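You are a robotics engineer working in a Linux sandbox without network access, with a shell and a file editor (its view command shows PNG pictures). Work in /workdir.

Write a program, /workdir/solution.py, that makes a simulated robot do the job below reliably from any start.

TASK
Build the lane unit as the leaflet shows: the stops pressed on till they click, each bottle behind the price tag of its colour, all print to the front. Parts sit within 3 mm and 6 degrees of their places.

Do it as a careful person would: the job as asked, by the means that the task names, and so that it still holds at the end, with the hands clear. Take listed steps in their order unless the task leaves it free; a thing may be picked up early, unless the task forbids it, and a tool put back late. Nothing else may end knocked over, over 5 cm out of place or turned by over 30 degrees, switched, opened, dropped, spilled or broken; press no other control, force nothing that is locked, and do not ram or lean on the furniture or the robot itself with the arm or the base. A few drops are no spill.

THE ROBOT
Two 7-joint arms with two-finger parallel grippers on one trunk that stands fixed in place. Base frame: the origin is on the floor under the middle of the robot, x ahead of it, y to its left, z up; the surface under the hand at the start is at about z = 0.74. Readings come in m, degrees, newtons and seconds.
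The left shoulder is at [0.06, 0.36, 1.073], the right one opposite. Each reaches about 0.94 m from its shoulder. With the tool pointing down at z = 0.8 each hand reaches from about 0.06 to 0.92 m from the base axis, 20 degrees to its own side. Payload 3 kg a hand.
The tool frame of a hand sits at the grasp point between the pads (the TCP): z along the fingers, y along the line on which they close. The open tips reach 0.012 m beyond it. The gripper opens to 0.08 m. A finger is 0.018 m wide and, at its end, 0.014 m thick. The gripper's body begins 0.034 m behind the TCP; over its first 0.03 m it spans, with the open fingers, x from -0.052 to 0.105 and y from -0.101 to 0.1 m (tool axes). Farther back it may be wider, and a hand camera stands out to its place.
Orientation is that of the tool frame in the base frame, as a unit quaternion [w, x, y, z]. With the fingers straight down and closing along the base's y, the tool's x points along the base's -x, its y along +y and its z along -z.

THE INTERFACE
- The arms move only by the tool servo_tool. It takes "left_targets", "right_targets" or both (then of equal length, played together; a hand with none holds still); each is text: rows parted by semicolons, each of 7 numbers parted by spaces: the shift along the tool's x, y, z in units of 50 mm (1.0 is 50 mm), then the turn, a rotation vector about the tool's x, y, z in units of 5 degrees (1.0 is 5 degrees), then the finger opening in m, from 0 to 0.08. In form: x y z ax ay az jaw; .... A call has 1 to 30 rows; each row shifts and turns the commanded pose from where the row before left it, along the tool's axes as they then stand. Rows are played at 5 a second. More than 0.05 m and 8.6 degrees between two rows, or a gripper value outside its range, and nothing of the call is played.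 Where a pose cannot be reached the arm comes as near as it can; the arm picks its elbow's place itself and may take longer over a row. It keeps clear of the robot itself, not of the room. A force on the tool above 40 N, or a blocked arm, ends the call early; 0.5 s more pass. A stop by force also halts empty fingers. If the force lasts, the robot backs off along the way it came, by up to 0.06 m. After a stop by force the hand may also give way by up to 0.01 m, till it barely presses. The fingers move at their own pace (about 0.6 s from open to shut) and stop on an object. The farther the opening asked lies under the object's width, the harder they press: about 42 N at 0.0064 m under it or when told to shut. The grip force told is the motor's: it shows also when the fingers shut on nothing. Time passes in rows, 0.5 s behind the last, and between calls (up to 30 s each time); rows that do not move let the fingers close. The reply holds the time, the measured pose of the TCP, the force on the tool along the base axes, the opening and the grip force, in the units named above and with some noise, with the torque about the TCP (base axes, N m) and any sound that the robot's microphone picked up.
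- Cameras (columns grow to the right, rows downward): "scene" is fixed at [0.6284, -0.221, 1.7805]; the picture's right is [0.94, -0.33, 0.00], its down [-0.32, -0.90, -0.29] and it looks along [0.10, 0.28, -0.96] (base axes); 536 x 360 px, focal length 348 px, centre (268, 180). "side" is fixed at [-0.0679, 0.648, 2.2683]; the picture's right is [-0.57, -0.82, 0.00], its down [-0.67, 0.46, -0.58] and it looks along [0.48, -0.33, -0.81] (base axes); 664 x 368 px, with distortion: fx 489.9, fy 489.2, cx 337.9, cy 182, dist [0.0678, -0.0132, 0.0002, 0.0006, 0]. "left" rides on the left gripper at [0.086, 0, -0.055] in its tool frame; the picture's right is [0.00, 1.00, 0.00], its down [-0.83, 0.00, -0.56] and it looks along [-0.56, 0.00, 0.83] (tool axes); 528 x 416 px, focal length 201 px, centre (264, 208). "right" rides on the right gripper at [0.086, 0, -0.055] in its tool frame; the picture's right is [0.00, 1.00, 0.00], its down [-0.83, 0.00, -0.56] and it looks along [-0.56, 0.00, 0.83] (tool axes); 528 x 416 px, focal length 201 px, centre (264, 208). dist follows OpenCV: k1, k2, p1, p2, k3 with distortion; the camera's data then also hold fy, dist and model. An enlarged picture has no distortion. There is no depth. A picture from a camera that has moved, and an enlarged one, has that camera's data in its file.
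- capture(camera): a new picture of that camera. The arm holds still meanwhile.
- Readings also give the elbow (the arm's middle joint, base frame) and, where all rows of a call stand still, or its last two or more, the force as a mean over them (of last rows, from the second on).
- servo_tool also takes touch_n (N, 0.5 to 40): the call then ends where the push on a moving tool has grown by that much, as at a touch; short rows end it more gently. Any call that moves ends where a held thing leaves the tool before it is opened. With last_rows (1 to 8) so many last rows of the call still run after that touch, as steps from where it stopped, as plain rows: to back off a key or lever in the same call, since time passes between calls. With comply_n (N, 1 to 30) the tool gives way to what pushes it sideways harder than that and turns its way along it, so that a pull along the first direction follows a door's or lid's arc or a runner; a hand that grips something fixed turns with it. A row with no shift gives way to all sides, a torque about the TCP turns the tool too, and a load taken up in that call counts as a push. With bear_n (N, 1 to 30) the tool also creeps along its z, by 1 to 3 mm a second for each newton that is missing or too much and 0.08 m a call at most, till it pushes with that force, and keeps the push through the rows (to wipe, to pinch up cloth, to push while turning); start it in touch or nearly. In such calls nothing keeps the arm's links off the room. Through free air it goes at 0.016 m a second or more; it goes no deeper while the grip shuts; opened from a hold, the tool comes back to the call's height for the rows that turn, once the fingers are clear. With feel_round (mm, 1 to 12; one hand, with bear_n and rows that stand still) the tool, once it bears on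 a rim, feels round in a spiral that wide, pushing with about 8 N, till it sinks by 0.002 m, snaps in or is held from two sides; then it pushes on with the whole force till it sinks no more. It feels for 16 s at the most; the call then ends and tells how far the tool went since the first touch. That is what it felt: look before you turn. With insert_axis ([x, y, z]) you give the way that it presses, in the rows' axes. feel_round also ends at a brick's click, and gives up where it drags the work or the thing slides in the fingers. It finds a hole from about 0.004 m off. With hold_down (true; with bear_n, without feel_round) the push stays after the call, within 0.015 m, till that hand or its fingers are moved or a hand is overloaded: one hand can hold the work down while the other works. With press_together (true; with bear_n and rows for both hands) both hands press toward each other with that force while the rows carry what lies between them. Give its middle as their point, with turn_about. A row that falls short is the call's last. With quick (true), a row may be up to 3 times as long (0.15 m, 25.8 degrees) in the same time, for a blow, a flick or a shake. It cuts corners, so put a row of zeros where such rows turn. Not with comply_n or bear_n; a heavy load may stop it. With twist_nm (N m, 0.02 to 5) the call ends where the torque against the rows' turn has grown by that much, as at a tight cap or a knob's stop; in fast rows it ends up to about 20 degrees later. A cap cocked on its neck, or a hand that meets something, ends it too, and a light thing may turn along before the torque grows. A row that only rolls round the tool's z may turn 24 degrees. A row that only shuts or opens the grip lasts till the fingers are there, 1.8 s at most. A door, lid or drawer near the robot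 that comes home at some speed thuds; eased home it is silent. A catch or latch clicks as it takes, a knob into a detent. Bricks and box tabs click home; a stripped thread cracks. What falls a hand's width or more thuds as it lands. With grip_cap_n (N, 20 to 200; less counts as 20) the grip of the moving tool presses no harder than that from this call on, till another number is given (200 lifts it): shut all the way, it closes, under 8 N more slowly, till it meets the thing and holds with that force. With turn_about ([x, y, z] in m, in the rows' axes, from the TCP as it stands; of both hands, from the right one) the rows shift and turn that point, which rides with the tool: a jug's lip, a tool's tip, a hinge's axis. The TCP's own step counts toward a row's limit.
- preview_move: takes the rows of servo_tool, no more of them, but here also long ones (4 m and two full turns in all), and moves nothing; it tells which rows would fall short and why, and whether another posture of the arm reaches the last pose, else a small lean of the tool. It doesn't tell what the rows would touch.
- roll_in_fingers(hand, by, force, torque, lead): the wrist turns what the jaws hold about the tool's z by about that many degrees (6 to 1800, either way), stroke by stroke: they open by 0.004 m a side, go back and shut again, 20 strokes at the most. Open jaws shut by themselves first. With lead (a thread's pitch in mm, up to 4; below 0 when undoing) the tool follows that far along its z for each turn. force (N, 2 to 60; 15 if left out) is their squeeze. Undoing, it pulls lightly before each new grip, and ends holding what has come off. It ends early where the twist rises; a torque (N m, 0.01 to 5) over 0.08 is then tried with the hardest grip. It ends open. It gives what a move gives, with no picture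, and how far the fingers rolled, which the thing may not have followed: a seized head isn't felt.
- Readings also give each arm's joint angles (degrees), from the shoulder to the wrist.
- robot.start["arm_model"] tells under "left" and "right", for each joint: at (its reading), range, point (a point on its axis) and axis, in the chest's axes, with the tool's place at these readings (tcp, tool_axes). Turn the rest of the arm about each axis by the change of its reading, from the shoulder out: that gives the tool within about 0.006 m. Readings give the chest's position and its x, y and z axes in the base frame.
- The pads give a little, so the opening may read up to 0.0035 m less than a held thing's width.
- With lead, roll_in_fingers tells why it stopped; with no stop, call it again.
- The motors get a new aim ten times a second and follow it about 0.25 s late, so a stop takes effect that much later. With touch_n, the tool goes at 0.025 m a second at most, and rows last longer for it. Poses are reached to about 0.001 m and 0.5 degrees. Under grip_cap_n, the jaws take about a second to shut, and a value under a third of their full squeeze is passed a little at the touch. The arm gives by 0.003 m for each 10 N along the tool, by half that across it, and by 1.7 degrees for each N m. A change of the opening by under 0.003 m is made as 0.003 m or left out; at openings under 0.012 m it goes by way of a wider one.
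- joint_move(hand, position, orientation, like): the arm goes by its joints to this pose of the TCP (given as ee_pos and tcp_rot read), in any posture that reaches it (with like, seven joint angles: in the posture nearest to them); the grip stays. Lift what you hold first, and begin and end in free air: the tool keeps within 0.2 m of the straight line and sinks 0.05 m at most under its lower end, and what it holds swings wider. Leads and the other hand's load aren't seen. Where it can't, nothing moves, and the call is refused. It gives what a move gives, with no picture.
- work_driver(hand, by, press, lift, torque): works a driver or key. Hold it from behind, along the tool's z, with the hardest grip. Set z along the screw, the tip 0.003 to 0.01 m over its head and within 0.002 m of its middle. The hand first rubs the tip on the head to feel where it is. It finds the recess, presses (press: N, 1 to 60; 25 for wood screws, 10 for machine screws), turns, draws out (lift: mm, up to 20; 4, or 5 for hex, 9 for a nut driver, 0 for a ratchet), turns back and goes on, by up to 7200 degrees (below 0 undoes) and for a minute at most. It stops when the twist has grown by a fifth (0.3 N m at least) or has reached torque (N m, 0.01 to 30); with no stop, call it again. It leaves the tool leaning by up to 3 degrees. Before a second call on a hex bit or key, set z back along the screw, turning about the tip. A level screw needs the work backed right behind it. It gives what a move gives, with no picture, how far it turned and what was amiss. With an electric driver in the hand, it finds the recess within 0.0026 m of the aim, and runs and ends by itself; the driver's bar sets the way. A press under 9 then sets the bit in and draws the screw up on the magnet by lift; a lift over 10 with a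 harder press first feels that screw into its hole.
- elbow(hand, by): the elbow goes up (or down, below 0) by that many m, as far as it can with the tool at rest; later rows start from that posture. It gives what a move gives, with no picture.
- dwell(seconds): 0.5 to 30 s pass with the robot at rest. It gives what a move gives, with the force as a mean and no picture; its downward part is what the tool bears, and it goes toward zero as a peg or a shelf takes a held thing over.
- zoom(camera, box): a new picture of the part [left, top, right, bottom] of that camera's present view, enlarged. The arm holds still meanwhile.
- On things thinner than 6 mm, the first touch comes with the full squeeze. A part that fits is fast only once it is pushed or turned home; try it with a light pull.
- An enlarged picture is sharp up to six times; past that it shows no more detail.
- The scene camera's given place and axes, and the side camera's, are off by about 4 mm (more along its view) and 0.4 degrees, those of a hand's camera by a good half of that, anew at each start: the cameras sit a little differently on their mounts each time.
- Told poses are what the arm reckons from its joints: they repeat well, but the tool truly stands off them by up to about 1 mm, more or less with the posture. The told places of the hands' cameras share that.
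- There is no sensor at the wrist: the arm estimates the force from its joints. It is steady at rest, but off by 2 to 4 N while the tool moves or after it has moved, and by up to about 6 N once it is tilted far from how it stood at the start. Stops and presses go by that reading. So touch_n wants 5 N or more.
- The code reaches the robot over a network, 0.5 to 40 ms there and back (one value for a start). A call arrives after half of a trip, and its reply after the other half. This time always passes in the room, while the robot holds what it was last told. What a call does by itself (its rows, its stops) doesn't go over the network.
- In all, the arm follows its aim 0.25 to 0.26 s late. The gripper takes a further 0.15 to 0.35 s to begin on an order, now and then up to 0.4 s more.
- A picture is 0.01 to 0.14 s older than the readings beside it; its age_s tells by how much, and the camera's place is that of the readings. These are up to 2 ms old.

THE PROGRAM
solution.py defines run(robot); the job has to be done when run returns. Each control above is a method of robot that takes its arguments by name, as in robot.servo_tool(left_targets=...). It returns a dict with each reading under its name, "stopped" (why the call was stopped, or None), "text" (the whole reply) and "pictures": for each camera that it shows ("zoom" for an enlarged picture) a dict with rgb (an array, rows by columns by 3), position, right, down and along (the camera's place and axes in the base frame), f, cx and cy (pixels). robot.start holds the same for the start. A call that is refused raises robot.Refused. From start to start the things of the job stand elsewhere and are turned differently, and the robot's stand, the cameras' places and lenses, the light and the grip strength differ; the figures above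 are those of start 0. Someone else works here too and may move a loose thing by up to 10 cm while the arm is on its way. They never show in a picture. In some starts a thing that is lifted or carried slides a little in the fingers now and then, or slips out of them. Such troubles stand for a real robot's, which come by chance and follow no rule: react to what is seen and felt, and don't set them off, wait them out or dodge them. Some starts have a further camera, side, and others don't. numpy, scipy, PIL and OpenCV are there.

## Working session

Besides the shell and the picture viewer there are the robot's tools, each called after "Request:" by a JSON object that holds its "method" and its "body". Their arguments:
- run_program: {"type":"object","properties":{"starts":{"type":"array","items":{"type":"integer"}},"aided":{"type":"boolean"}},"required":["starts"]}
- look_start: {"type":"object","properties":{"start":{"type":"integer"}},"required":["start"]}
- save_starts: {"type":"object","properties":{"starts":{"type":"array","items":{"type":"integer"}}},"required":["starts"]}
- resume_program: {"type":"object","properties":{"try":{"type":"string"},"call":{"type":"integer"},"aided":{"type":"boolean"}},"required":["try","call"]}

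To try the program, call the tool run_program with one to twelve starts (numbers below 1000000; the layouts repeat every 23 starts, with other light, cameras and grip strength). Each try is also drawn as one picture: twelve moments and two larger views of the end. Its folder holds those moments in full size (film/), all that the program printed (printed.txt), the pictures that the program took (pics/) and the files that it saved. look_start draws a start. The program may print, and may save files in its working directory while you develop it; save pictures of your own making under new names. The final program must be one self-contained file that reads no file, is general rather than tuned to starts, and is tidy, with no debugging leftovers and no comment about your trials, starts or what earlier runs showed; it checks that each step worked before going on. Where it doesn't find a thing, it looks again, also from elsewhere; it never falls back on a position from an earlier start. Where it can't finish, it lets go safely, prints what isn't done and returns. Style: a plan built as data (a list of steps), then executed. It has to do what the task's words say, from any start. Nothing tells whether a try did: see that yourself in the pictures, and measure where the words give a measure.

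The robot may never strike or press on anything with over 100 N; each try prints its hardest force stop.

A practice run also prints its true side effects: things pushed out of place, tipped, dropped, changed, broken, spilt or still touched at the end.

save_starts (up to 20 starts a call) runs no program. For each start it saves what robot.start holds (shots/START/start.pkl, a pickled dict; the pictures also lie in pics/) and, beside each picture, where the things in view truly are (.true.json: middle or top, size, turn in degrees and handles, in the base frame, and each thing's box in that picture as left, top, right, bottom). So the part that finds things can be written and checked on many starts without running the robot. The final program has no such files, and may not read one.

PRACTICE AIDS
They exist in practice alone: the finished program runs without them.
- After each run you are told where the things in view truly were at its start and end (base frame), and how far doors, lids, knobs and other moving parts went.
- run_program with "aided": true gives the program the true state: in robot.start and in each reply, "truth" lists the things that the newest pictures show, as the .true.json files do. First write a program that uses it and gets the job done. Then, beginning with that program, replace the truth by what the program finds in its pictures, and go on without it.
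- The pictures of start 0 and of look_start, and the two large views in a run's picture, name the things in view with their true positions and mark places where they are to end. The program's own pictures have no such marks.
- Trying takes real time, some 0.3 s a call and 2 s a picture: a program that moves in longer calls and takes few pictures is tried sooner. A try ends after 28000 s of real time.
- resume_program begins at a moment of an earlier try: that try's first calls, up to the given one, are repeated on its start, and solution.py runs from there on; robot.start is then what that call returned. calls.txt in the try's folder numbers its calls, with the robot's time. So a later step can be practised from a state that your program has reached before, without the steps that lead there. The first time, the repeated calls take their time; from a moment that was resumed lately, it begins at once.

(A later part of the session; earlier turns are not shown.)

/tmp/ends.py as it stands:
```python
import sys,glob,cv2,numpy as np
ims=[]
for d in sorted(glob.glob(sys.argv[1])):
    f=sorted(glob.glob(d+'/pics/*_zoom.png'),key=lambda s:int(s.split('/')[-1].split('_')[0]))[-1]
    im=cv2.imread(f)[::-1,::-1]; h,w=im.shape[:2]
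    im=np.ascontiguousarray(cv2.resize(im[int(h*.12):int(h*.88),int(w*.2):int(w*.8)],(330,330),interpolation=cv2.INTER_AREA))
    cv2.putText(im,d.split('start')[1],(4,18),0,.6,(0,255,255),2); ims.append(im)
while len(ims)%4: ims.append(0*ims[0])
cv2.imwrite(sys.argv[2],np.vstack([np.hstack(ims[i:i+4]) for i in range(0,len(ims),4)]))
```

View /tmp/ends047.png

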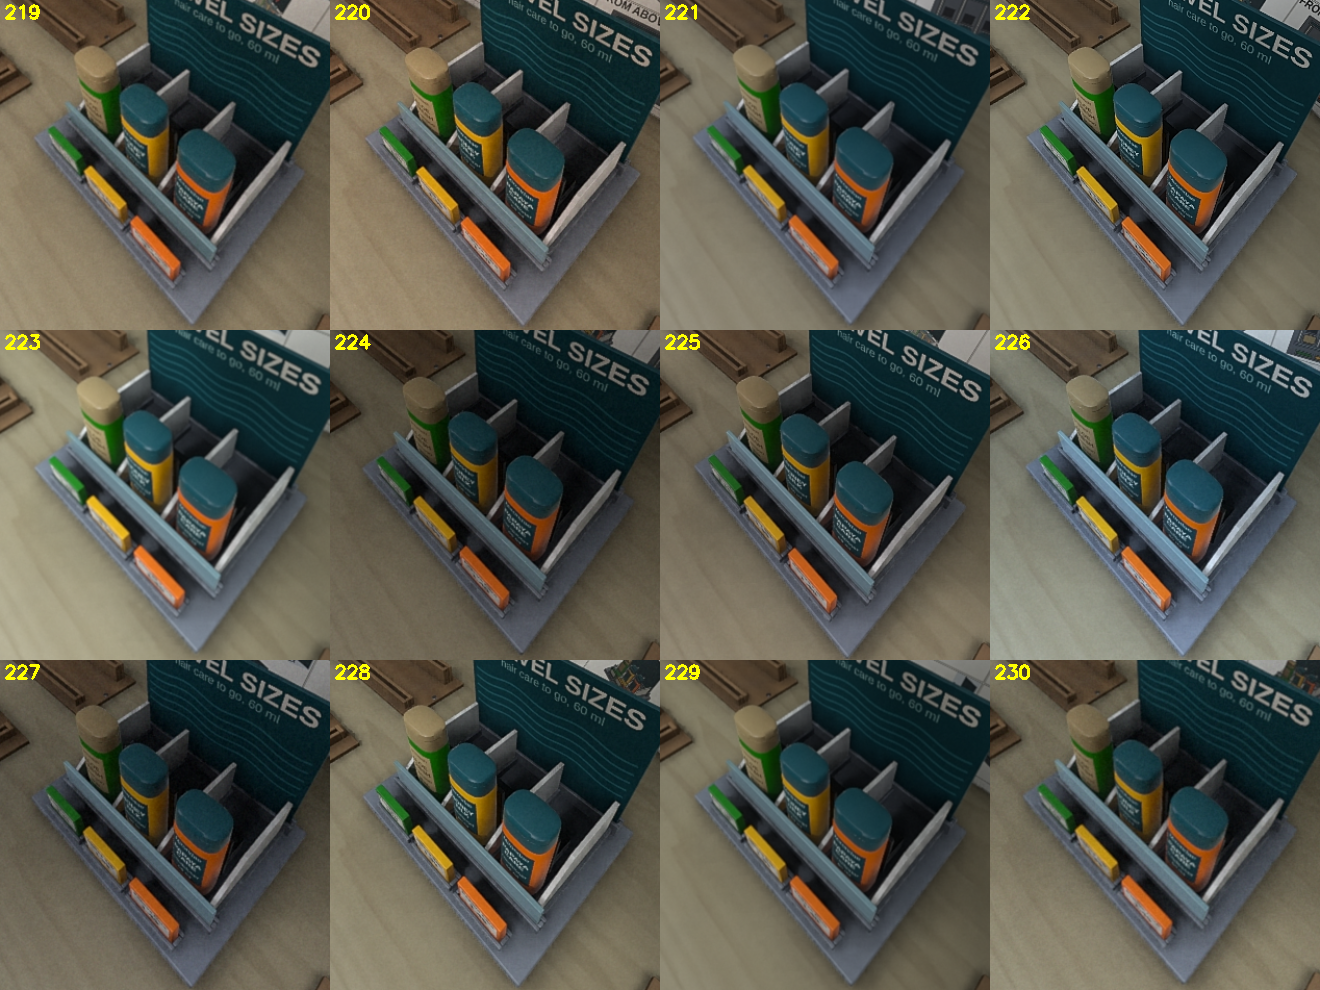

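Request:
{"method": "run_program", "body": {"starts": [231,232,233,234,235,236,237,238,239,240,241,242]}}

```text
start 231: the program ran to its end; ended at 735 s after 513 calls; force stops 0; side effects: none; picture: runs/048_start231/film.png
truly, at the start (base frame, m): lane divider middle [0.665, 0.338, 0.77], turned -90.0 degrees; lane divider middle [0.665, 0.293, 0.77], turned -90.0 degrees; lane divider middle [0.665, 0.247, 0.77], turned -90.0 degrees; lane divider middle [0.665, 0.202, 0.77], turned -90.0 degrees; front fence middle [0.802, 0.28, 0.764], turned -90.0 degrees; back board middle [0.868, 0.28, 0.821], turned -90.0 degrees; price tag middle [0.745, -0.36, 0.763], turned -90.0 degrees; small shampoo bottle middle [0.801, -0.177, 0.791], turned -70.0 degrees; price tag middle [0.745, -0.21, 0.763], turned -90.0 degrees; small conditioner bottle middle [0.836, -0.321, 0.791], turned -87.0 degrees; price tag middle [0.745, -0.285, 0.763], turned -90.0 degrees; small conditioner bottle middle [0.855, -0.252, 0.791], turned -101.0 degrees; lane stop middle [0.638, -0.158, 0.755], turned -119.0 degrees; lane stop middle [0.628, -0.285, 0.77], turned -66.0 degrees; lane stop middle [0.592, -0.345, 0.77], turned -46.0 degrees
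truly, at the end (base frame, m): lane divider middle [0.778, 0.084, 0.778], turned -90.0 degrees; lane divider middle [0.778, -0.084, 0.778], turned -90.0 degrees; lane divider middle [0.778, 0.028, 0.778], turned -90.0 degrees; lane divider middle [0.778, -0.028, 0.778], turned -90.0 degrees; front fence middle [0.724, 0.0, 0.772], turned -90.0 degrees; back board middle [0.832, 0.0, 0.829], turned -90.0 degrees; price tag middle [0.698, 0.056, 0.771], turned -90.0 degrees; small shampoo bottle middle [0.743, 0.056, 0.805], turned -90.0 degrees; price tag middle [0.698, 0.0, 0.771], turned -90.0 degrees; small conditioner bottle middle [0.745, -0.001, 0.805], turned -92.0 degrees; price tag middle [0.698, -0.056, 0.771], turned -90.0 degrees; small conditioner bottle middle [0.744, -0.055, 0.805], turned -91.0 degrees; lane stop middle [0.774, 0.056, 0.784], turned -89.0 degrees; lane stop middle [0.774, -0.056, 0.784], turned -91.0 degrees; lane stop middle [0.774, 0.0, 0.784], turned -90.0 degrees
The lane unit is built.

start 232: the program ran to its end; ended at 1034 s after 700 calls; force stops 0; side effects: none; picture: runs/048_start232/film.png
truly, at the start (base frame, m): lane divider middle [0.665, 0.387, 0.77], turned -90.0 degrees; lane divider middle [0.665, 0.342, 0.77], turned -90.0 degrees; lane divider middle [0.665, 0.297, 0.77], turned -90.0 degrees; lane divider middle [0.665, 0.252, 0.77], turned -90.0 degrees; front fence middle [0.802, 0.33, 0.764], turned -90.0 degrees; back board middle [0.868, 0.33, 0.821], turned -90.0 degrees; price tag middle [0.745, -0.31, 0.763], turned -90.0 degrees; small shampoo bottle middle [0.894, -0.175, 0.791], turned -86.0 degrees; price tag middle [0.745, -0.16, 0.763], turned -90.0 degrees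; small conditioner bottle middle [0.826, -0.326, 0.791], turned -136.0 degrees; price tag middle [0.745, -0.235, 0.763], turned -90.0 degrees; small conditioner bottle middle [0.815, -0.13, 0.791], turned -109.0 degrees; lane stop middle [0.687, -0.192, 0.77], turned -63.0 degrees; lane stop middle [0.615, -0.128, 0.755], turned 150.0 degrees; lane stop middle [0.633, -0.311, 0.77], turned -73.0 degrees; lane unit base middle [0.765, 0.05, 0.755], turned -90.0 degrees
truly, at the end (base frame, m): lane divider middle [0.778, 0.078, 0.778], turned -90.0 degrees; lane divider middle [0.778, 0.134, 0.778], turned -90.0 degrees; lane divider middle [0.778, -0.034, 0.778], turned -90.0 degrees; lane divider middle [0.778, 0.022, 0.778], turned -90.0 degrees; front fence middle [0.724, 0.05, 0.772], turned -90.0 degrees; back board middle [0.832, 0.049, 0.829], turned -90.0 degrees; price tag middle [0.698, 0.106, 0.771], turned -90.0 degrees; small shampoo bottle middle [0.744, 0.107, 0.805], turned -90.0 degrees; price tag middle [0.698, 0.05, 0.771], turned -89.0 degrees; small conditioner bottle middle [0.744, 0.05, 0.805], turned -91.0 degrees; price tag middle [0.698, -0.006, 0.771], turned -90.0 degrees; small conditioner bottle middle [0.744, -0.005, 0.805], turned -91.0 degrees; lane stop middle [0.774, -0.006, 0.784], turned -90.0 degrees; lane stop middle [0.774, 0.05, 0.784], turned -90.0 degrees; lane stop middle [0.774, 0.106, 0.784], turned -90.0 degrees
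middle stop: the part slipped out of the fingers
front fence: the part slipped out of the fingers
The lane unit is built.

start 233: the program ran to its end; ended at 770 s after 557 calls; force stops 0; side effects: none; picture: runs/048_start233/film.png
truly, at the start (base frame, m): lane divider middle [0.665, 0.437, 0.77], turned -90.0 degrees; lane divider middle [0.665, 0.392, 0.77], turned -90.0 degrees; lane divider middle [0.665, 0.347, 0.77], turned -90.0 degrees; lane divider middle [0.665, 0.302, 0.77], turned -90.0 degrees; front fence middle [0.802, 0.38, 0.764], turned -90.0 degrees; back board middle [0.868, 0.38, 0.821], turned -90.0 degrees; price tag middle [0.745, -0.26, 0.763], turned -90.0 degrees; small shampoo bottle middle [0.871, -0.19, 0.791], turned -72.0 degrees; price tag middle [0.745, -0.11, 0.763], turned -90.0 degrees; small conditioner bottle middle [0.843, -0.301, 0.791], turned -110.0 degrees; price tag middle [0.745, -0.185, 0.763], turned -90.0 degrees; small conditioner bottle middle [0.824, -0.082, 0.791], turned 0.0 degrees; lane stop middle [0.644, -0.012, 0.77], turned -81.0 degrees; lane stop middle [0.577, -0.103, 0.77], turned -99.0 degrees; lane stop middle [0.621, -0.296, 0.77], turned -86.0 degrees; lane unit base middle [0.765, 0.1, 0.755], turned -90.0 degrees
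truly, at the end (base frame, m): lane divider middle [0.778, 0.015, 0.778], turned -90.0 degrees; lane divider middle [0.778, 0.128, 0.778], turned -90.0 degrees; lane divider middle [0.778, 0.183, 0.778], turned -90.0 degrees; lane divider middle [0.778, 0.072, 0.778], turned -90.0 degrees; front fence middle [0.724, 0.099, 0.772], turned -90.0 degrees; back board middle [0.832, 0.1, 0.829], turned -90.0 degrees; price tag middle [0.698, 0.155, 0.771], turned -90.0 degrees; small shampoo bottle middle [0.746, 0.156, 0.805], turned -90.0 degrees; price tag middle [0.698, 0.1, 0.771], turned -90.0 degrees; small conditioner bottle middle [0.744, 0.099, 0.805], turned -91.0 degrees; price tag middle [0.698, 0.044, 0.771], turned -90.0 degrees; small conditioner bottle middle [0.745, 0.043, 0.805], turned -90.0 degrees; lane stop middle [0.774, 0.156, 0.784], turned -90.0 degrees; lane stop middle [0.774, 0.044, 0.784], turned -90.0 degrees; lane stop middle [0.774, 0.1, 0.784], turned -91.0 degrees
The lane unit is built.

start 234: the program ran to its end; ended at 756 s after 523 calls; force stops 0; side effects: none; picture: runs/048_start234/film.png
truly, at the start (base frame, m): lane divider middle [0.665, 0.338, 0.77], turned -90.0 degrees; lane divider middle [0.665, 0.293, 0.77], turned -90.0 degrees; lane divider middle [0.665, 0.247, 0.77], turned -90.0 degrees; lane divider middle [0.665, 0.202, 0.77], turned -90.0 degrees; front fence middle [0.802, 0.28, 0.764], turned -90.0 degrees; back board middle [0.868, 0.28, 0.821], turned -90.0 degrees; price tag middle [0.745, -0.36, 0.763], turned -90.0 degrees; small shampoo bottle middle [0.95, -0.259, 0.791], turned -66.0 degrees; price tag middle [0.745, -0.21, 0.763], turned -90.0 degrees; small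 conditioner bottle middle [0.813, -0.379, 0.791], turned -74.0 degrees; price tag middle [0.745, -0.285, 0.763], turned -90.0 degrees; small conditioner bottle middle [0.808, -0.159, 0.791], turned -46.0 degrees; lane stop middle [0.633, -0.199, 0.77], turned -101.0 degrees; lane stop middle [0.634, -0.289, 0.755], turned -125.0 degrees; lane stop middle [0.655, -0.388, 0.77], turned -38.0 degrees
truly, at the end (base frame, m): lane divider middle [0.778, 0.084, 0.778], turned -90.0 degrees; lane divider middle [0.778, -0.084, 0.778], turned -90.0 degrees; lane divider middle [0.778, 0.028, 0.778], turned -90.0 degrees; lane divider middle [0.778, -0.028, 0.778], turned -90.0 degrees; front fence middle [0.724, 0.0, 0.772], turned -90.0 degrees; back board middle [0.832, 0.0, 0.829], turned -90.0 degrees; price tag middle [0.698, 0.056, 0.771], turned -90.0 degrees; small shampoo bottle middle [0.744, 0.057, 0.805], turned -91.0 degrees; price tag middle [0.698, 0.0, 0.771], turned -90.0 degrees; small conditioner bottle middle [0.744, 0.0, 0.805], turned -91.0 degrees; price tag middle [0.698, -0.056, 0.771], turned -90.0 degrees; small conditioner bottle middle [0.745, -0.057, 0.805], turned -91.0 degrees; lane stop middle [0.774, -0.056, 0.784], turned -90.0 degrees; lane stop middle [0.774, 0.056, 0.784], turned -90.0 degrees; lane stop middle [0.774, 0.0, 0.784], turned -90.0 degrees
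The lane unit is built.

start 235: the program ran to its end; ended at 1049 s after 691 calls; force stops 0; side effects: none; picture: runs/048_start235/film.png
truly, at the start (base frame, m): lane divider middle [0.665, 0.387, 0.77], turned -90.0 degrees; lane divider middle [0.665, 0.342, 0.77], turned -90.0 degrees; lane divider middle [0.665, 0.297, 0.77], turned -90.0 degrees; lane divider middle [0.665, 0.252, 0.77], turned -90.0 degrees; front fence middle [0.802, 0.33, 0.764], turned -90.0 degrees; back board middle [0.868, 0.33, 0.821], turned -90.0 degrees; price tag middle [0.745, -0.31, 0.763], turned -90.0 degrees; small shampoo bottle middle [0.797, -0.238, 0.791], turned -72.0 degrees; price tag middle [0.745, -0.16, 0.763], turned -90.0 degrees; small conditioner bottle middle [0.867, -0.284, 0.791], turned -126.0 degrees; price tag middle [0.745, -0.235, 0.763], turned -90.0 degrees; small conditioner bottle middle [0.823, -0.147, 0.791], turned -55.0 degrees; lane stop middle [0.615, -0.031, 0.755], turned -95.0 degrees; lane stop middle [0.635, -0.192, 0.755], turned 154.0 degrees; lane stop middle [0.583, -0.273, 0.77], turned -77.0 degrees; lane unit base middle [0.765, 0.05, 0.755], turned -90.0 degrees
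truly, at the end (base frame, m): lane divider middle [0.778, 0.078, 0.778], turned -90.0 degrees; lane divider middle [0.779, 0.134, 0.778], turned -90.0 degrees; lane divider middle [0.778, -0.034, 0.778], turned -90.0 degrees; lane divider middle [0.778, 0.022, 0.778], turned -90.0 degrees; front fence middle [0.724, 0.05, 0.772], turned -90.0 degrees; back board middle [0.832, 0.05, 0.829], turned -90.0 degrees; price tag middle [0.698, 0.106, 0.771], turned -90.0 degrees; small shampoo bottle middle [0.745, 0.106, 0.805], turned -91.0 degrees; price tag middle [0.698, 0.05, 0.771], turned -90.0 degrees; small conditioner bottle middle [0.744, 0.05, 0.805], turned -91.0 degrees; price tag middle [0.698, -0.006, 0.771], turned -90.0 degrees; small conditioner bottle middle [0.743, -0.007, 0.805], turned -91.0 degrees; lane stop middle [0.774, 0.106, 0.784], turned -90.0 degrees; lane stop middle [0.774, 0.05, 0.784], turned -90.0 degrees; lane stop middle [0.774, -0.006, 0.784], turned -90.0 degrees
green tag: the part slipped out of the fingers
front fence: the part slipped out of the fingers
The lane unit is built.

start 236: the program ran to its end; ended at 924 s after 637 calls; force stops 0; side effects: none; picture: runs/048_start236/film.png
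truly, at the start (base frame, m): lane divider middle [0.665, 0.287, 0.77], turned -90.0 degrees; lane divider middle [0.665, 0.242, 0.77], turned -90.0 degrees; lane divider middle [0.665, 0.197, 0.77], turned -90.0 degrees; lane divider middle [0.665, 0.152, 0.77], turned -90.0 degrees; front fence middle [0.802, 0.23, 0.764], turned -90.0 degrees; back board middle [0.868, 0.23, 0.821], turned -90.0 degrees; price tag middle [0.745, -0.41, 0.763], turned -90.0 degrees; small shampoo bottle middle [0.955, -0.316, 0.791], turned -59.0 degrees; price tag middle [0.745, -0.26, 0.763], turned -90.0 degrees; small conditioner bottle middle [0.791, -0.467, 0.791], turned -123.0 degrees; price tag middle [0.745, -0.335, 0.763], turned -90.0 degrees; small conditioner bottle middle [0.947, -0.23, 0.791], turned -79.0 degrees; lane stop middle [0.631, -0.188, 0.755], turned 160.0 degrees; lane stop middle [0.609, -0.29, 0.77], turned -64.0 degrees; lane stop middle [0.655, -0.398, 0.77], turned -60.0 degrees; lane unit base middle [0.765, -0.05, 0.755], turned -90.0 degrees
truly, at the end (base frame, m): lane divider middle [0.778, 0.034, 0.778], turned -90.0 degrees; lane divider middle [0.778, -0.022, 0.778], turned -90.0 degrees; lane divider middle [0.778, -0.078, 0.778], turned -90.0 degrees; lane divider middle [0.778, -0.134, 0.778], turned -90.0 degrees; front fence middle [0.724, -0.05, 0.772], turned -90.0 degrees; back board middle [0.832, -0.05, 0.829], turned -90.0 degrees; price tag middle [0.698, 0.006, 0.771], turned -90.0 degrees; small shampoo bottle middle [0.744, 0.006, 0.805], turned -91.0 degrees; price tag middle [0.698, -0.05, 0.771], turned -90.0 degrees; small conditioner bottle middle [0.744, -0.05, 0.805], turned -91.0 degrees; price tag middle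 [0.698, -0.106, 0.771], turned -90.0 degrees; small conditioner bottle middle [0.743, -0.105, 0.805], turned -92.0 degrees; lane stop middle [0.774, -0.05, 0.784], turned -91.0 degrees; lane stop middle [0.774, -0.106, 0.784], turned -91.0 degrees; lane stop middle [0.774, 0.006, 0.784], turned -91.0 degrees
left divider: the part slipped out of the fingers
The lane unit is built.

start 237: the program ran to its end; ended at 1055 s after 730 calls; force stops 2, the hardest at 53 N; side effects: none; picture: runs/048_start237/film.png
truly, at the start (base frame, m): lane divider middle [0.665, 0.387, 0.77], turned -90.0 degrees; lane divider middle [0.665, 0.342, 0.77], turned -90.0 degrees; lane divider middle [0.665, 0.297, 0.77], turned -90.0 degrees; lane divider middle [0.665, 0.252, 0.77], turned -90.0 degrees; front fence middle [0.802, 0.33, 0.764], turned -90.0 degrees; back board middle [0.868, 0.33, 0.821], turned -90.0 degrees; price tag middle [0.745, -0.31, 0.763], turned -90.0 degrees; small shampoo bottle middle [0.859, -0.247, 0.791], turned -114.0 degrees; price tag middle [0.745, -0.16, 0.763], turned -90.0 degrees; small conditioner bottle middle [0.909, -0.341, 0.791], turned -132.0 degrees; price tag middle [0.745, -0.235, 0.763], turned -90.0 degrees; small conditioner bottle middle [0.903, -0.114, 0.791], turned -51.0 degrees; lane stop middle [0.623, -0.168, 0.77], turned -103.0 degrees; lane stop middle [0.656, -0.238, 0.77], turned -122.0 degrees; lane stop middle [0.63, -0.317, 0.755], turned 35.0 degrees; lane unit base middle [0.765, 0.05, 0.755], turned -90.0 degrees
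truly, at the end (base frame, m): lane divider middle [0.778, 0.078, 0.778], turned -90.0 degrees; lane divider middle [0.778, 0.134, 0.778], turned -90.0 degrees; lane divider middle [0.778, -0.034, 0.778], turned -90.0 degrees; lane divider middle [0.778, 0.022, 0.778], turned -90.0 degrees; front fence middle [0.724, 0.05, 0.772], turned -90.0 degrees; back board middle [0.832, 0.05, 0.829], turned -90.0 degrees; price tag middle [0.698, 0.106, 0.771], turned -90.0 degrees; small shampoo bottle middle [0.745, 0.106, 0.805], turned -90.0 degrees; price tag middle [0.698, 0.05, 0.771], turned -90.0 degrees; small conditioner bottle middle [0.744, 0.051, 0.805], turned -90.0 degrees; price tag middle [0.698, -0.006, 0.771], turned -90.0 degrees; small conditioner bottle middle [0.744, -0.006, 0.805], turned -91.0 degrees; lane stop middle [0.773, 0.106, 0.784], turned -90.0 degrees; lane stop middle [0.773, 0.05, 0.784], turned -91.0 degrees; lane stop middle [0.773, -0.006, 0.784], turned -91.0 degrees
right stop: the part slipped out of the fingers
yellow bottle: the part slipped out of the fingers
back board: the part slipped out of the fingers
The lane unit is built.

start 238: the program ran to its end; ended at 823 s after 587 calls; force stops 0; side effects: none; picture: runs/048_start238/film.png
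truly, at the start (base frame, m): lane divider middle [0.665, 0.337, 0.77], turned -90.0 degrees; lane divider middle [0.665, 0.292, 0.77], turned -90.0 degrees; lane divider middle [0.665, 0.247, 0.77], turned -90.0 degrees; lane divider middle [0.665, 0.202, 0.77], turned -90.0 degrees; front fence middle [0.802, 0.28, 0.764], turned -90.0 degrees; back board middle [0.868, 0.28, 0.821], turned -90.0 degrees; price tag middle [0.745, -0.36, 0.763], turned -90.0 degrees; small shampoo bottle middle [0.818, -0.306, 0.791], turned -54.0 degrees; price tag middle [0.745, -0.21, 0.763], turned -90.0 degrees; small conditioner bottle middle [0.879, -0.325, 0.791], turned 43.0 degrees; price tag middle [0.745, -0.285, 0.763], turned -90.0 degrees; small conditioner bottle middle [0.848, -0.182, 0.791], turned -66.0 degrees; lane stop middle [0.656, -0.165, 0.77], turned -47.0 degrees; lane stop middle [0.592, -0.217, 0.77], turned -104.0 degrees; lane stop middle [0.664, -0.334, 0.77], turned -33.0 degrees; lane unit base middle [0.765, 0.0, 0.755], turned -90.0 degrees
truly, at the end (base frame, m): lane divider middle [0.778, 0.084, 0.778], turned -90.0 degrees; lane divider middle [0.777, -0.085, 0.778], turned -90.0 degrees; lane divider middle [0.778, 0.027, 0.778], turned -90.0 degrees; lane divider middle [0.778, -0.028, 0.778], turned -90.0 degrees; front fence middle [0.724, 0.0, 0.772], turned -90.0 degrees; back board middle [0.832, -0.001, 0.829], turned -90.0 degrees; price tag middle [0.698, 0.056, 0.771], turned -90.0 degrees; small shampoo bottle middle [0.744, 0.055, 0.805], turned -90.0 degrees; price tag middle [0.698, -0.001, 0.771], turned -90.0 degrees; small conditioner bottle middle [0.744, 0.0, 0.805], turned -89.0 degrees; price tag middle [0.698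, -0.056, 0.771], turned -90.0 degrees; small conditioner bottle middle [0.745, -0.056, 0.805], turned -91.0 degrees; lane stop middle [0.774, -0.056, 0.784], turned -91.0 degrees; lane stop middle [0.774, 0.0, 0.784], turned -91.0 degrees; lane stop middle [0.774, 0.056, 0.784], turned -91.0 degrees
middle right divider: the part does not sit in its place
The lane unit is built.

start 239: the program ran to its end; ended at 743 s after 536 calls; force stops 0; side effects: none; picture: runs/048_start239/film.png
truly, at the start (base frame, m): lane divider middle [0.665, 0.287, 0.77], turned -90.0 degrees; lane divider middle [0.665, 0.242, 0.77], turned -90.0 degrees; lane divider middle [0.665, 0.197, 0.77], turned -90.0 degrees; lane divider middle [0.665, 0.152, 0.77], turned -90.0 degrees; front fence middle [0.802, 0.23, 0.764], turned -90.0 degrees; back board middle [0.868, 0.23, 0.821], turned -90.0 degrees; price tag middle [0.745, -0.41, 0.763], turned -90.0 degrees; small shampoo bottle middle [0.896, -0.322, 0.791], turned -41.0 degrees; price tag middle [0.745, -0.26, 0.763], turned -90.0 degrees; small conditioner bottle middle [0.96, -0.357, 0.791], turned -94.0 degrees; price tag middle [0.745, -0.335, 0.763], turned -90.0 degrees; small conditioner bottle middle [0.849, -0.233, 0.791], turned -77.0 degrees; lane stop middle [0.609, -0.207, 0.77], turned -95.0 degrees; lane stop middle [0.67, -0.313, 0.755], turned -123.0 degrees; lane stop middle [0.588, -0.433, 0.77], turned -79.0 degrees; lane unit base middle [0.765, -0.05, 0.755], turned -90.0 degrees
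truly, at the end (base frame, m): lane divider middle [0.777, -0.079, 0.778], turned -90.0 degrees; lane divider middle [0.778, 0.034, 0.778], turned -90.0 degrees; lane divider middle [0.778, -0.135, 0.778], turned -90.0 degrees; lane divider middle [0.778, -0.023, 0.778], turned -90.0 degrees; front fence middle [0.723, -0.051, 0.772], turned -90.0 degrees; back board middle [0.832, -0.051, 0.829], turned -90.0 degrees; price tag middle [0.698, 0.005, 0.771], turned -90.0 degrees; small shampoo bottle middle [0.744, 0.006, 0.805], turned -91.0 degrees; price tag middle [0.698, -0.051, 0.771], turned -90.0 degrees; small conditioner bottle middle [0.744, -0.05, 0.805], turned -91.0 degrees; price tag middle [0.698, -0.106, 0.771], turned -90.0 degrees; small conditioner bottle middle [0.744, -0.106, 0.805], turned -91.0 degrees; lane stop middle [0.774, 0.006, 0.784], turned -90.0 degrees; lane stop middle [0.773, -0.05, 0.784], turned -90.0 degrees; lane stop middle [0.773, -0.106, 0.784], turned -90.0 degrees
The lane unit is built.

start 240: the program ran to its end; ended at 746 s after 527 calls; force stops 0; side effects: none; picture: runs/048_start240/film.png
truly, at the start (base frame, m): lane divider middle [0.665, 0.388, 0.77], turned -90.0 degrees; lane divider middle [0.665, 0.343, 0.77], turned -90.0 degrees; lane divider middle [0.665, 0.297, 0.77], turned -90.0 degrees; lane divider middle [0.665, 0.252, 0.77], turned -90.0 degrees; front fence middle [0.802, 0.33, 0.764], turned -90.0 degrees; back board middle [0.868, 0.33, 0.821], turned -90.0 degrees; price tag middle [0.745, -0.31, 0.763], turned -90.0 degrees; small shampoo bottle middle [0.818, -0.265, 0.791], turned -45.0 degrees; price tag middle [0.745, -0.16, 0.763], turned -90.0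 degrees; small conditioner bottle middle [0.905, -0.341, 0.791], turned 142.0 degrees; price tag middle [0.745, -0.235, 0.763], turned -90.0 degrees; small conditioner bottle middle [0.817, -0.117, 0.791], turned 11.0 degrees; lane stop middle [0.605, -0.038, 0.77], turned -42.0 degrees; lane stop middle [0.659, -0.116, 0.77], turned -115.0 degrees; lane stop middle [0.599, -0.193, 0.77], turned -51.0 degrees
truly, at the end (base frame, m): lane divider middle [0.777, 0.078, 0.778], turned -90.0 degrees; lane divider middle [0.777, 0.134, 0.778], turned -90.0 degrees; lane divider middle [0.778, -0.034, 0.778], turned -90.0 degrees; lane divider middle [0.777, 0.022, 0.778], turned -90.0 degrees; front fence middle [0.723, 0.05, 0.772], turned -90.0 degrees; back board middle [0.831, 0.051, 0.829], turned -90.0 degrees; price tag middle [0.696, 0.106, 0.771], turned -90.0 degrees; small shampoo bottle middle [0.742, 0.105, 0.805], turned -91.0 degrees; price tag middle [0.697, 0.05, 0.771], turned -90.0 degrees; small conditioner bottle middle [0.743, 0.052, 0.805], turned -90.0 degrees; price tag middle [0.697, -0.006, 0.771], turned -90.0 degrees; small conditioner bottle middle [0.744, -0.005, 0.805], turned -91.0 degrees; lane stop middle [0.773, -0.005, 0.784], turned -90.0 degrees; lane stop middle [0.772, 0.107, 0.784], turned -90.0 degrees; lane stop middle [0.772, 0.051, 0.784], turned -90.0 degrees
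The lane unit is built.

start 241: the program ran to its end; ended at 893 s after 610 calls; force stops 0; side effects: none; picture: runs/048_start241/film.png
truly, at the start (base frame, m): lane divider middle [0.665, 0.387, 0.77], turned -90.0 degrees; lane divider middle [0.665, 0.342, 0.77], turned -90.0 degrees; lane divider middle [0.665, 0.297, 0.77], turned -90.0 degrees; lane divider middle [0.665, 0.252, 0.77], turned -90.0 degrees; front fence middle [0.802, 0.33, 0.764], turned -90.0 degrees; back board middle [0.868, 0.33, 0.821], turned -90.0 degrees; price tag middle [0.745, -0.31, 0.763], turned -90.0 degrees; small shampoo bottle middle [0.812, -0.235, 0.791], turned -53.0 degrees; price tag middle [0.745, -0.16, 0.763], turned -90.0 degrees; small conditioner bottle middle [0.834, -0.31, 0.791], turned -171.0 degrees; price tag middle [0.745, -0.235, 0.763], turned -90.0 degrees; small conditioner bottle middle [0.859, -0.121, 0.791], turned -98.0 degrees; lane stop middle [0.693, -0.174, 0.77], turned -71.0 degrees; lane stop middle [0.681, -0.295, 0.77], turned -97.0 degrees; lane stop middle [0.607, -0.219, 0.755], turned -172.0 degrees; lane unit base middle [0.765, 0.05, 0.755], turned -90.0 degrees
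truly, at the end (base frame, m): lane divider middle [0.778, 0.078, 0.778], turned -90.0 degrees; lane divider middle [0.778, 0.134, 0.778], turned -90.0 degrees; lane divider middle [0.778, -0.034, 0.778], turned -90.0 degrees; lane divider middle [0.778, 0.022, 0.778], turned -90.0 degrees; front fence middle [0.724, 0.05, 0.772], turned -90.0 degrees; back board middle [0.832, 0.05, 0.829], turned -90.0 degrees; price tag middle [0.698, 0.105, 0.771], turned -90.0 degrees; small shampoo bottle middle [0.743, 0.106, 0.805], turned -90.0 degrees; price tag middle [0.698, 0.05, 0.771], turned -90.0 degrees; small conditioner bottle middle [0.744, 0.049, 0.805], turned -90.0 degrees; price tag middle [0.698, -0.006, 0.771], turned -90.0 degrees; small conditioner bottle middle [0.744, -0.005, 0.805], turned -91.0 degrees; lane stop middle [0.774, -0.006, 0.784], turned -91.0 degrees; lane stop middle [0.774, 0.05, 0.784], turned -90.0 degrees; lane stop middle [0.774, 0.106, 0.784], turned -90.0 degrees
green tag: the part slipped out of the fingers
The lane unit is built.

start 242: the program ran to its end; ended at 880 s after 625 calls; force stops 0; side effects: none; picture: runs/048_start242/film.png
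truly, at the start (base frame, m): lane divider middle [0.665, 0.337, 0.77], turned -90.0 degrees; lane divider middle [0.665, 0.292, 0.77], turned -90.0 degrees; lane divider middle [0.665, 0.247, 0.77], turned -90.0 degrees; lane divider middle [0.665, 0.202, 0.77], turned -90.0 degrees; front fence middle [0.802, 0.28, 0.764], turned -90.0 degrees; back board middle [0.868, 0.28, 0.821], turned -90.0 degrees; price tag middle [0.745, -0.36, 0.763], turned -90.0 degrees; small shampoo bottle middle [0.843, -0.3, 0.791], turned -97.0 degrees; price tag middle [0.745, -0.21, 0.763], turned -90.0 degrees; small conditioner bottle middle [0.93, -0.38, 0.791], turned -120.0 degrees; price tag middle [0.745, -0.285, 0.763], turned -90.0 degrees; small conditioner bottle middle [0.859, -0.187, 0.791], turned 82.0 degrees; lane stop middle [0.667, -0.178, 0.77], turned -57.0 degrees; lane stop middle [0.65, -0.251, 0.77], turned -84.0 degrees; lane stop middle [0.64, -0.345, 0.755], turned -146.0 degrees; lane unit base middle [0.765, 0.0, 0.755], turned -90.0 degrees
truly, at the end (base frame, m): lane divider middle [0.778, 0.083, 0.778], turned -90.0 degrees; lane divider middle [0.778, -0.084, 0.778], turned -90.0 degrees; lane divider middle [0.778, 0.028, 0.778], turned -90.0 degrees; lane divider middle [0.778, -0.028, 0.778], turned -90.0 degrees; front fence middle [0.724, -0.001, 0.772], turned -90.0 degrees; back board middle [0.832, -0.001, 0.829], turned -90.0 degrees; price tag middle [0.698, 0.056, 0.771], turned -90.0 degrees; small shampoo bottle middle [0.743, 0.056, 0.805], turned -90.0 degrees; price tag middle [0.698, -0.001, 0.771], turned -90.0 degrees; small conditioner bottle middle [0.744, -0.001, 0.805], turned -91.0 degrees; price tag middle [0.698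, -0.056, 0.771], turned -90.0 degrees; small conditioner bottle middle [0.744, -0.055, 0.805], turned -91.0 degrees; lane stop middle [0.774, 0.0, 0.784], turned -90.0 degrees; lane stop middle [0.774, -0.056, 0.784], turned -90.0 degrees; lane stop middle [0.774, 0.056, 0.784], turned -90.0 degrees
middle right divider: the part does not sit in its place
The lane unit is built.
```

```bash
cd /workdir && python3 /tmp/ends.py 'runs/048_*' /tmp/ends048.png; ls runs/048_start237; grep -n -i -E "force|stopp|blocked" runs/048_start237/calls.txt | cut -c1-260 | head -30; head -5 runs/048_start237/calls.txt | cut -c1-250; cat /tmp/seq.py
```

```text
calls.txt
film
film.png
pics
printed.txt
solution.py
1 1.6 s servo_tool
2 2.3 s servo_tool
3 2.3 s zoom
4 2.3 s capture
5 4.2 s servo_tool
import sys,glob,cv2,json,numpy as np
d=sys.argv[1]; t0,t1=float(sys.argv[2]),float(sys.argv[3])
calls=[l.split() for l in open(d+'/calls.txt')]
shots=[(int(c[0]),float(c[1])) for c in calls if c[3] in('zoom','capture')]
fs=sorted(glob.glob(d+'/pics/*.png'),key=lambda s:int(s.split('/')[-1].split('_')[0]))
fs=[f for f in fs if not f.split('/')[-1].startswith('000')]
print(len(shots),len(fs))
ims=[]
for (n,t),f in zip(shots,fs):
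    if t0<=t<=t1:
        im=cv2.imread(f)[::-1,::-1]
        im=np.ascontiguousarray(cv2.resize((255*(im/255)**.75).astype(np.uint8),(264,208),interpolation=cv2.INTER_AREA))
        cv2.putText(im,f"{n} {t:.0f}s p{f.split('/')[-1].split('_')[0]}",(4,14),0,.45,(0,255,255),1); ims.append(im)
print(len(ims))
while len(ims)%6: ims.append(0*ims[0])
cv2.imwrite('/tmp/seq.png',np.vstack([np.hstack(ims[i:i+6]) for i in range(0,len(ims),6)]))
```

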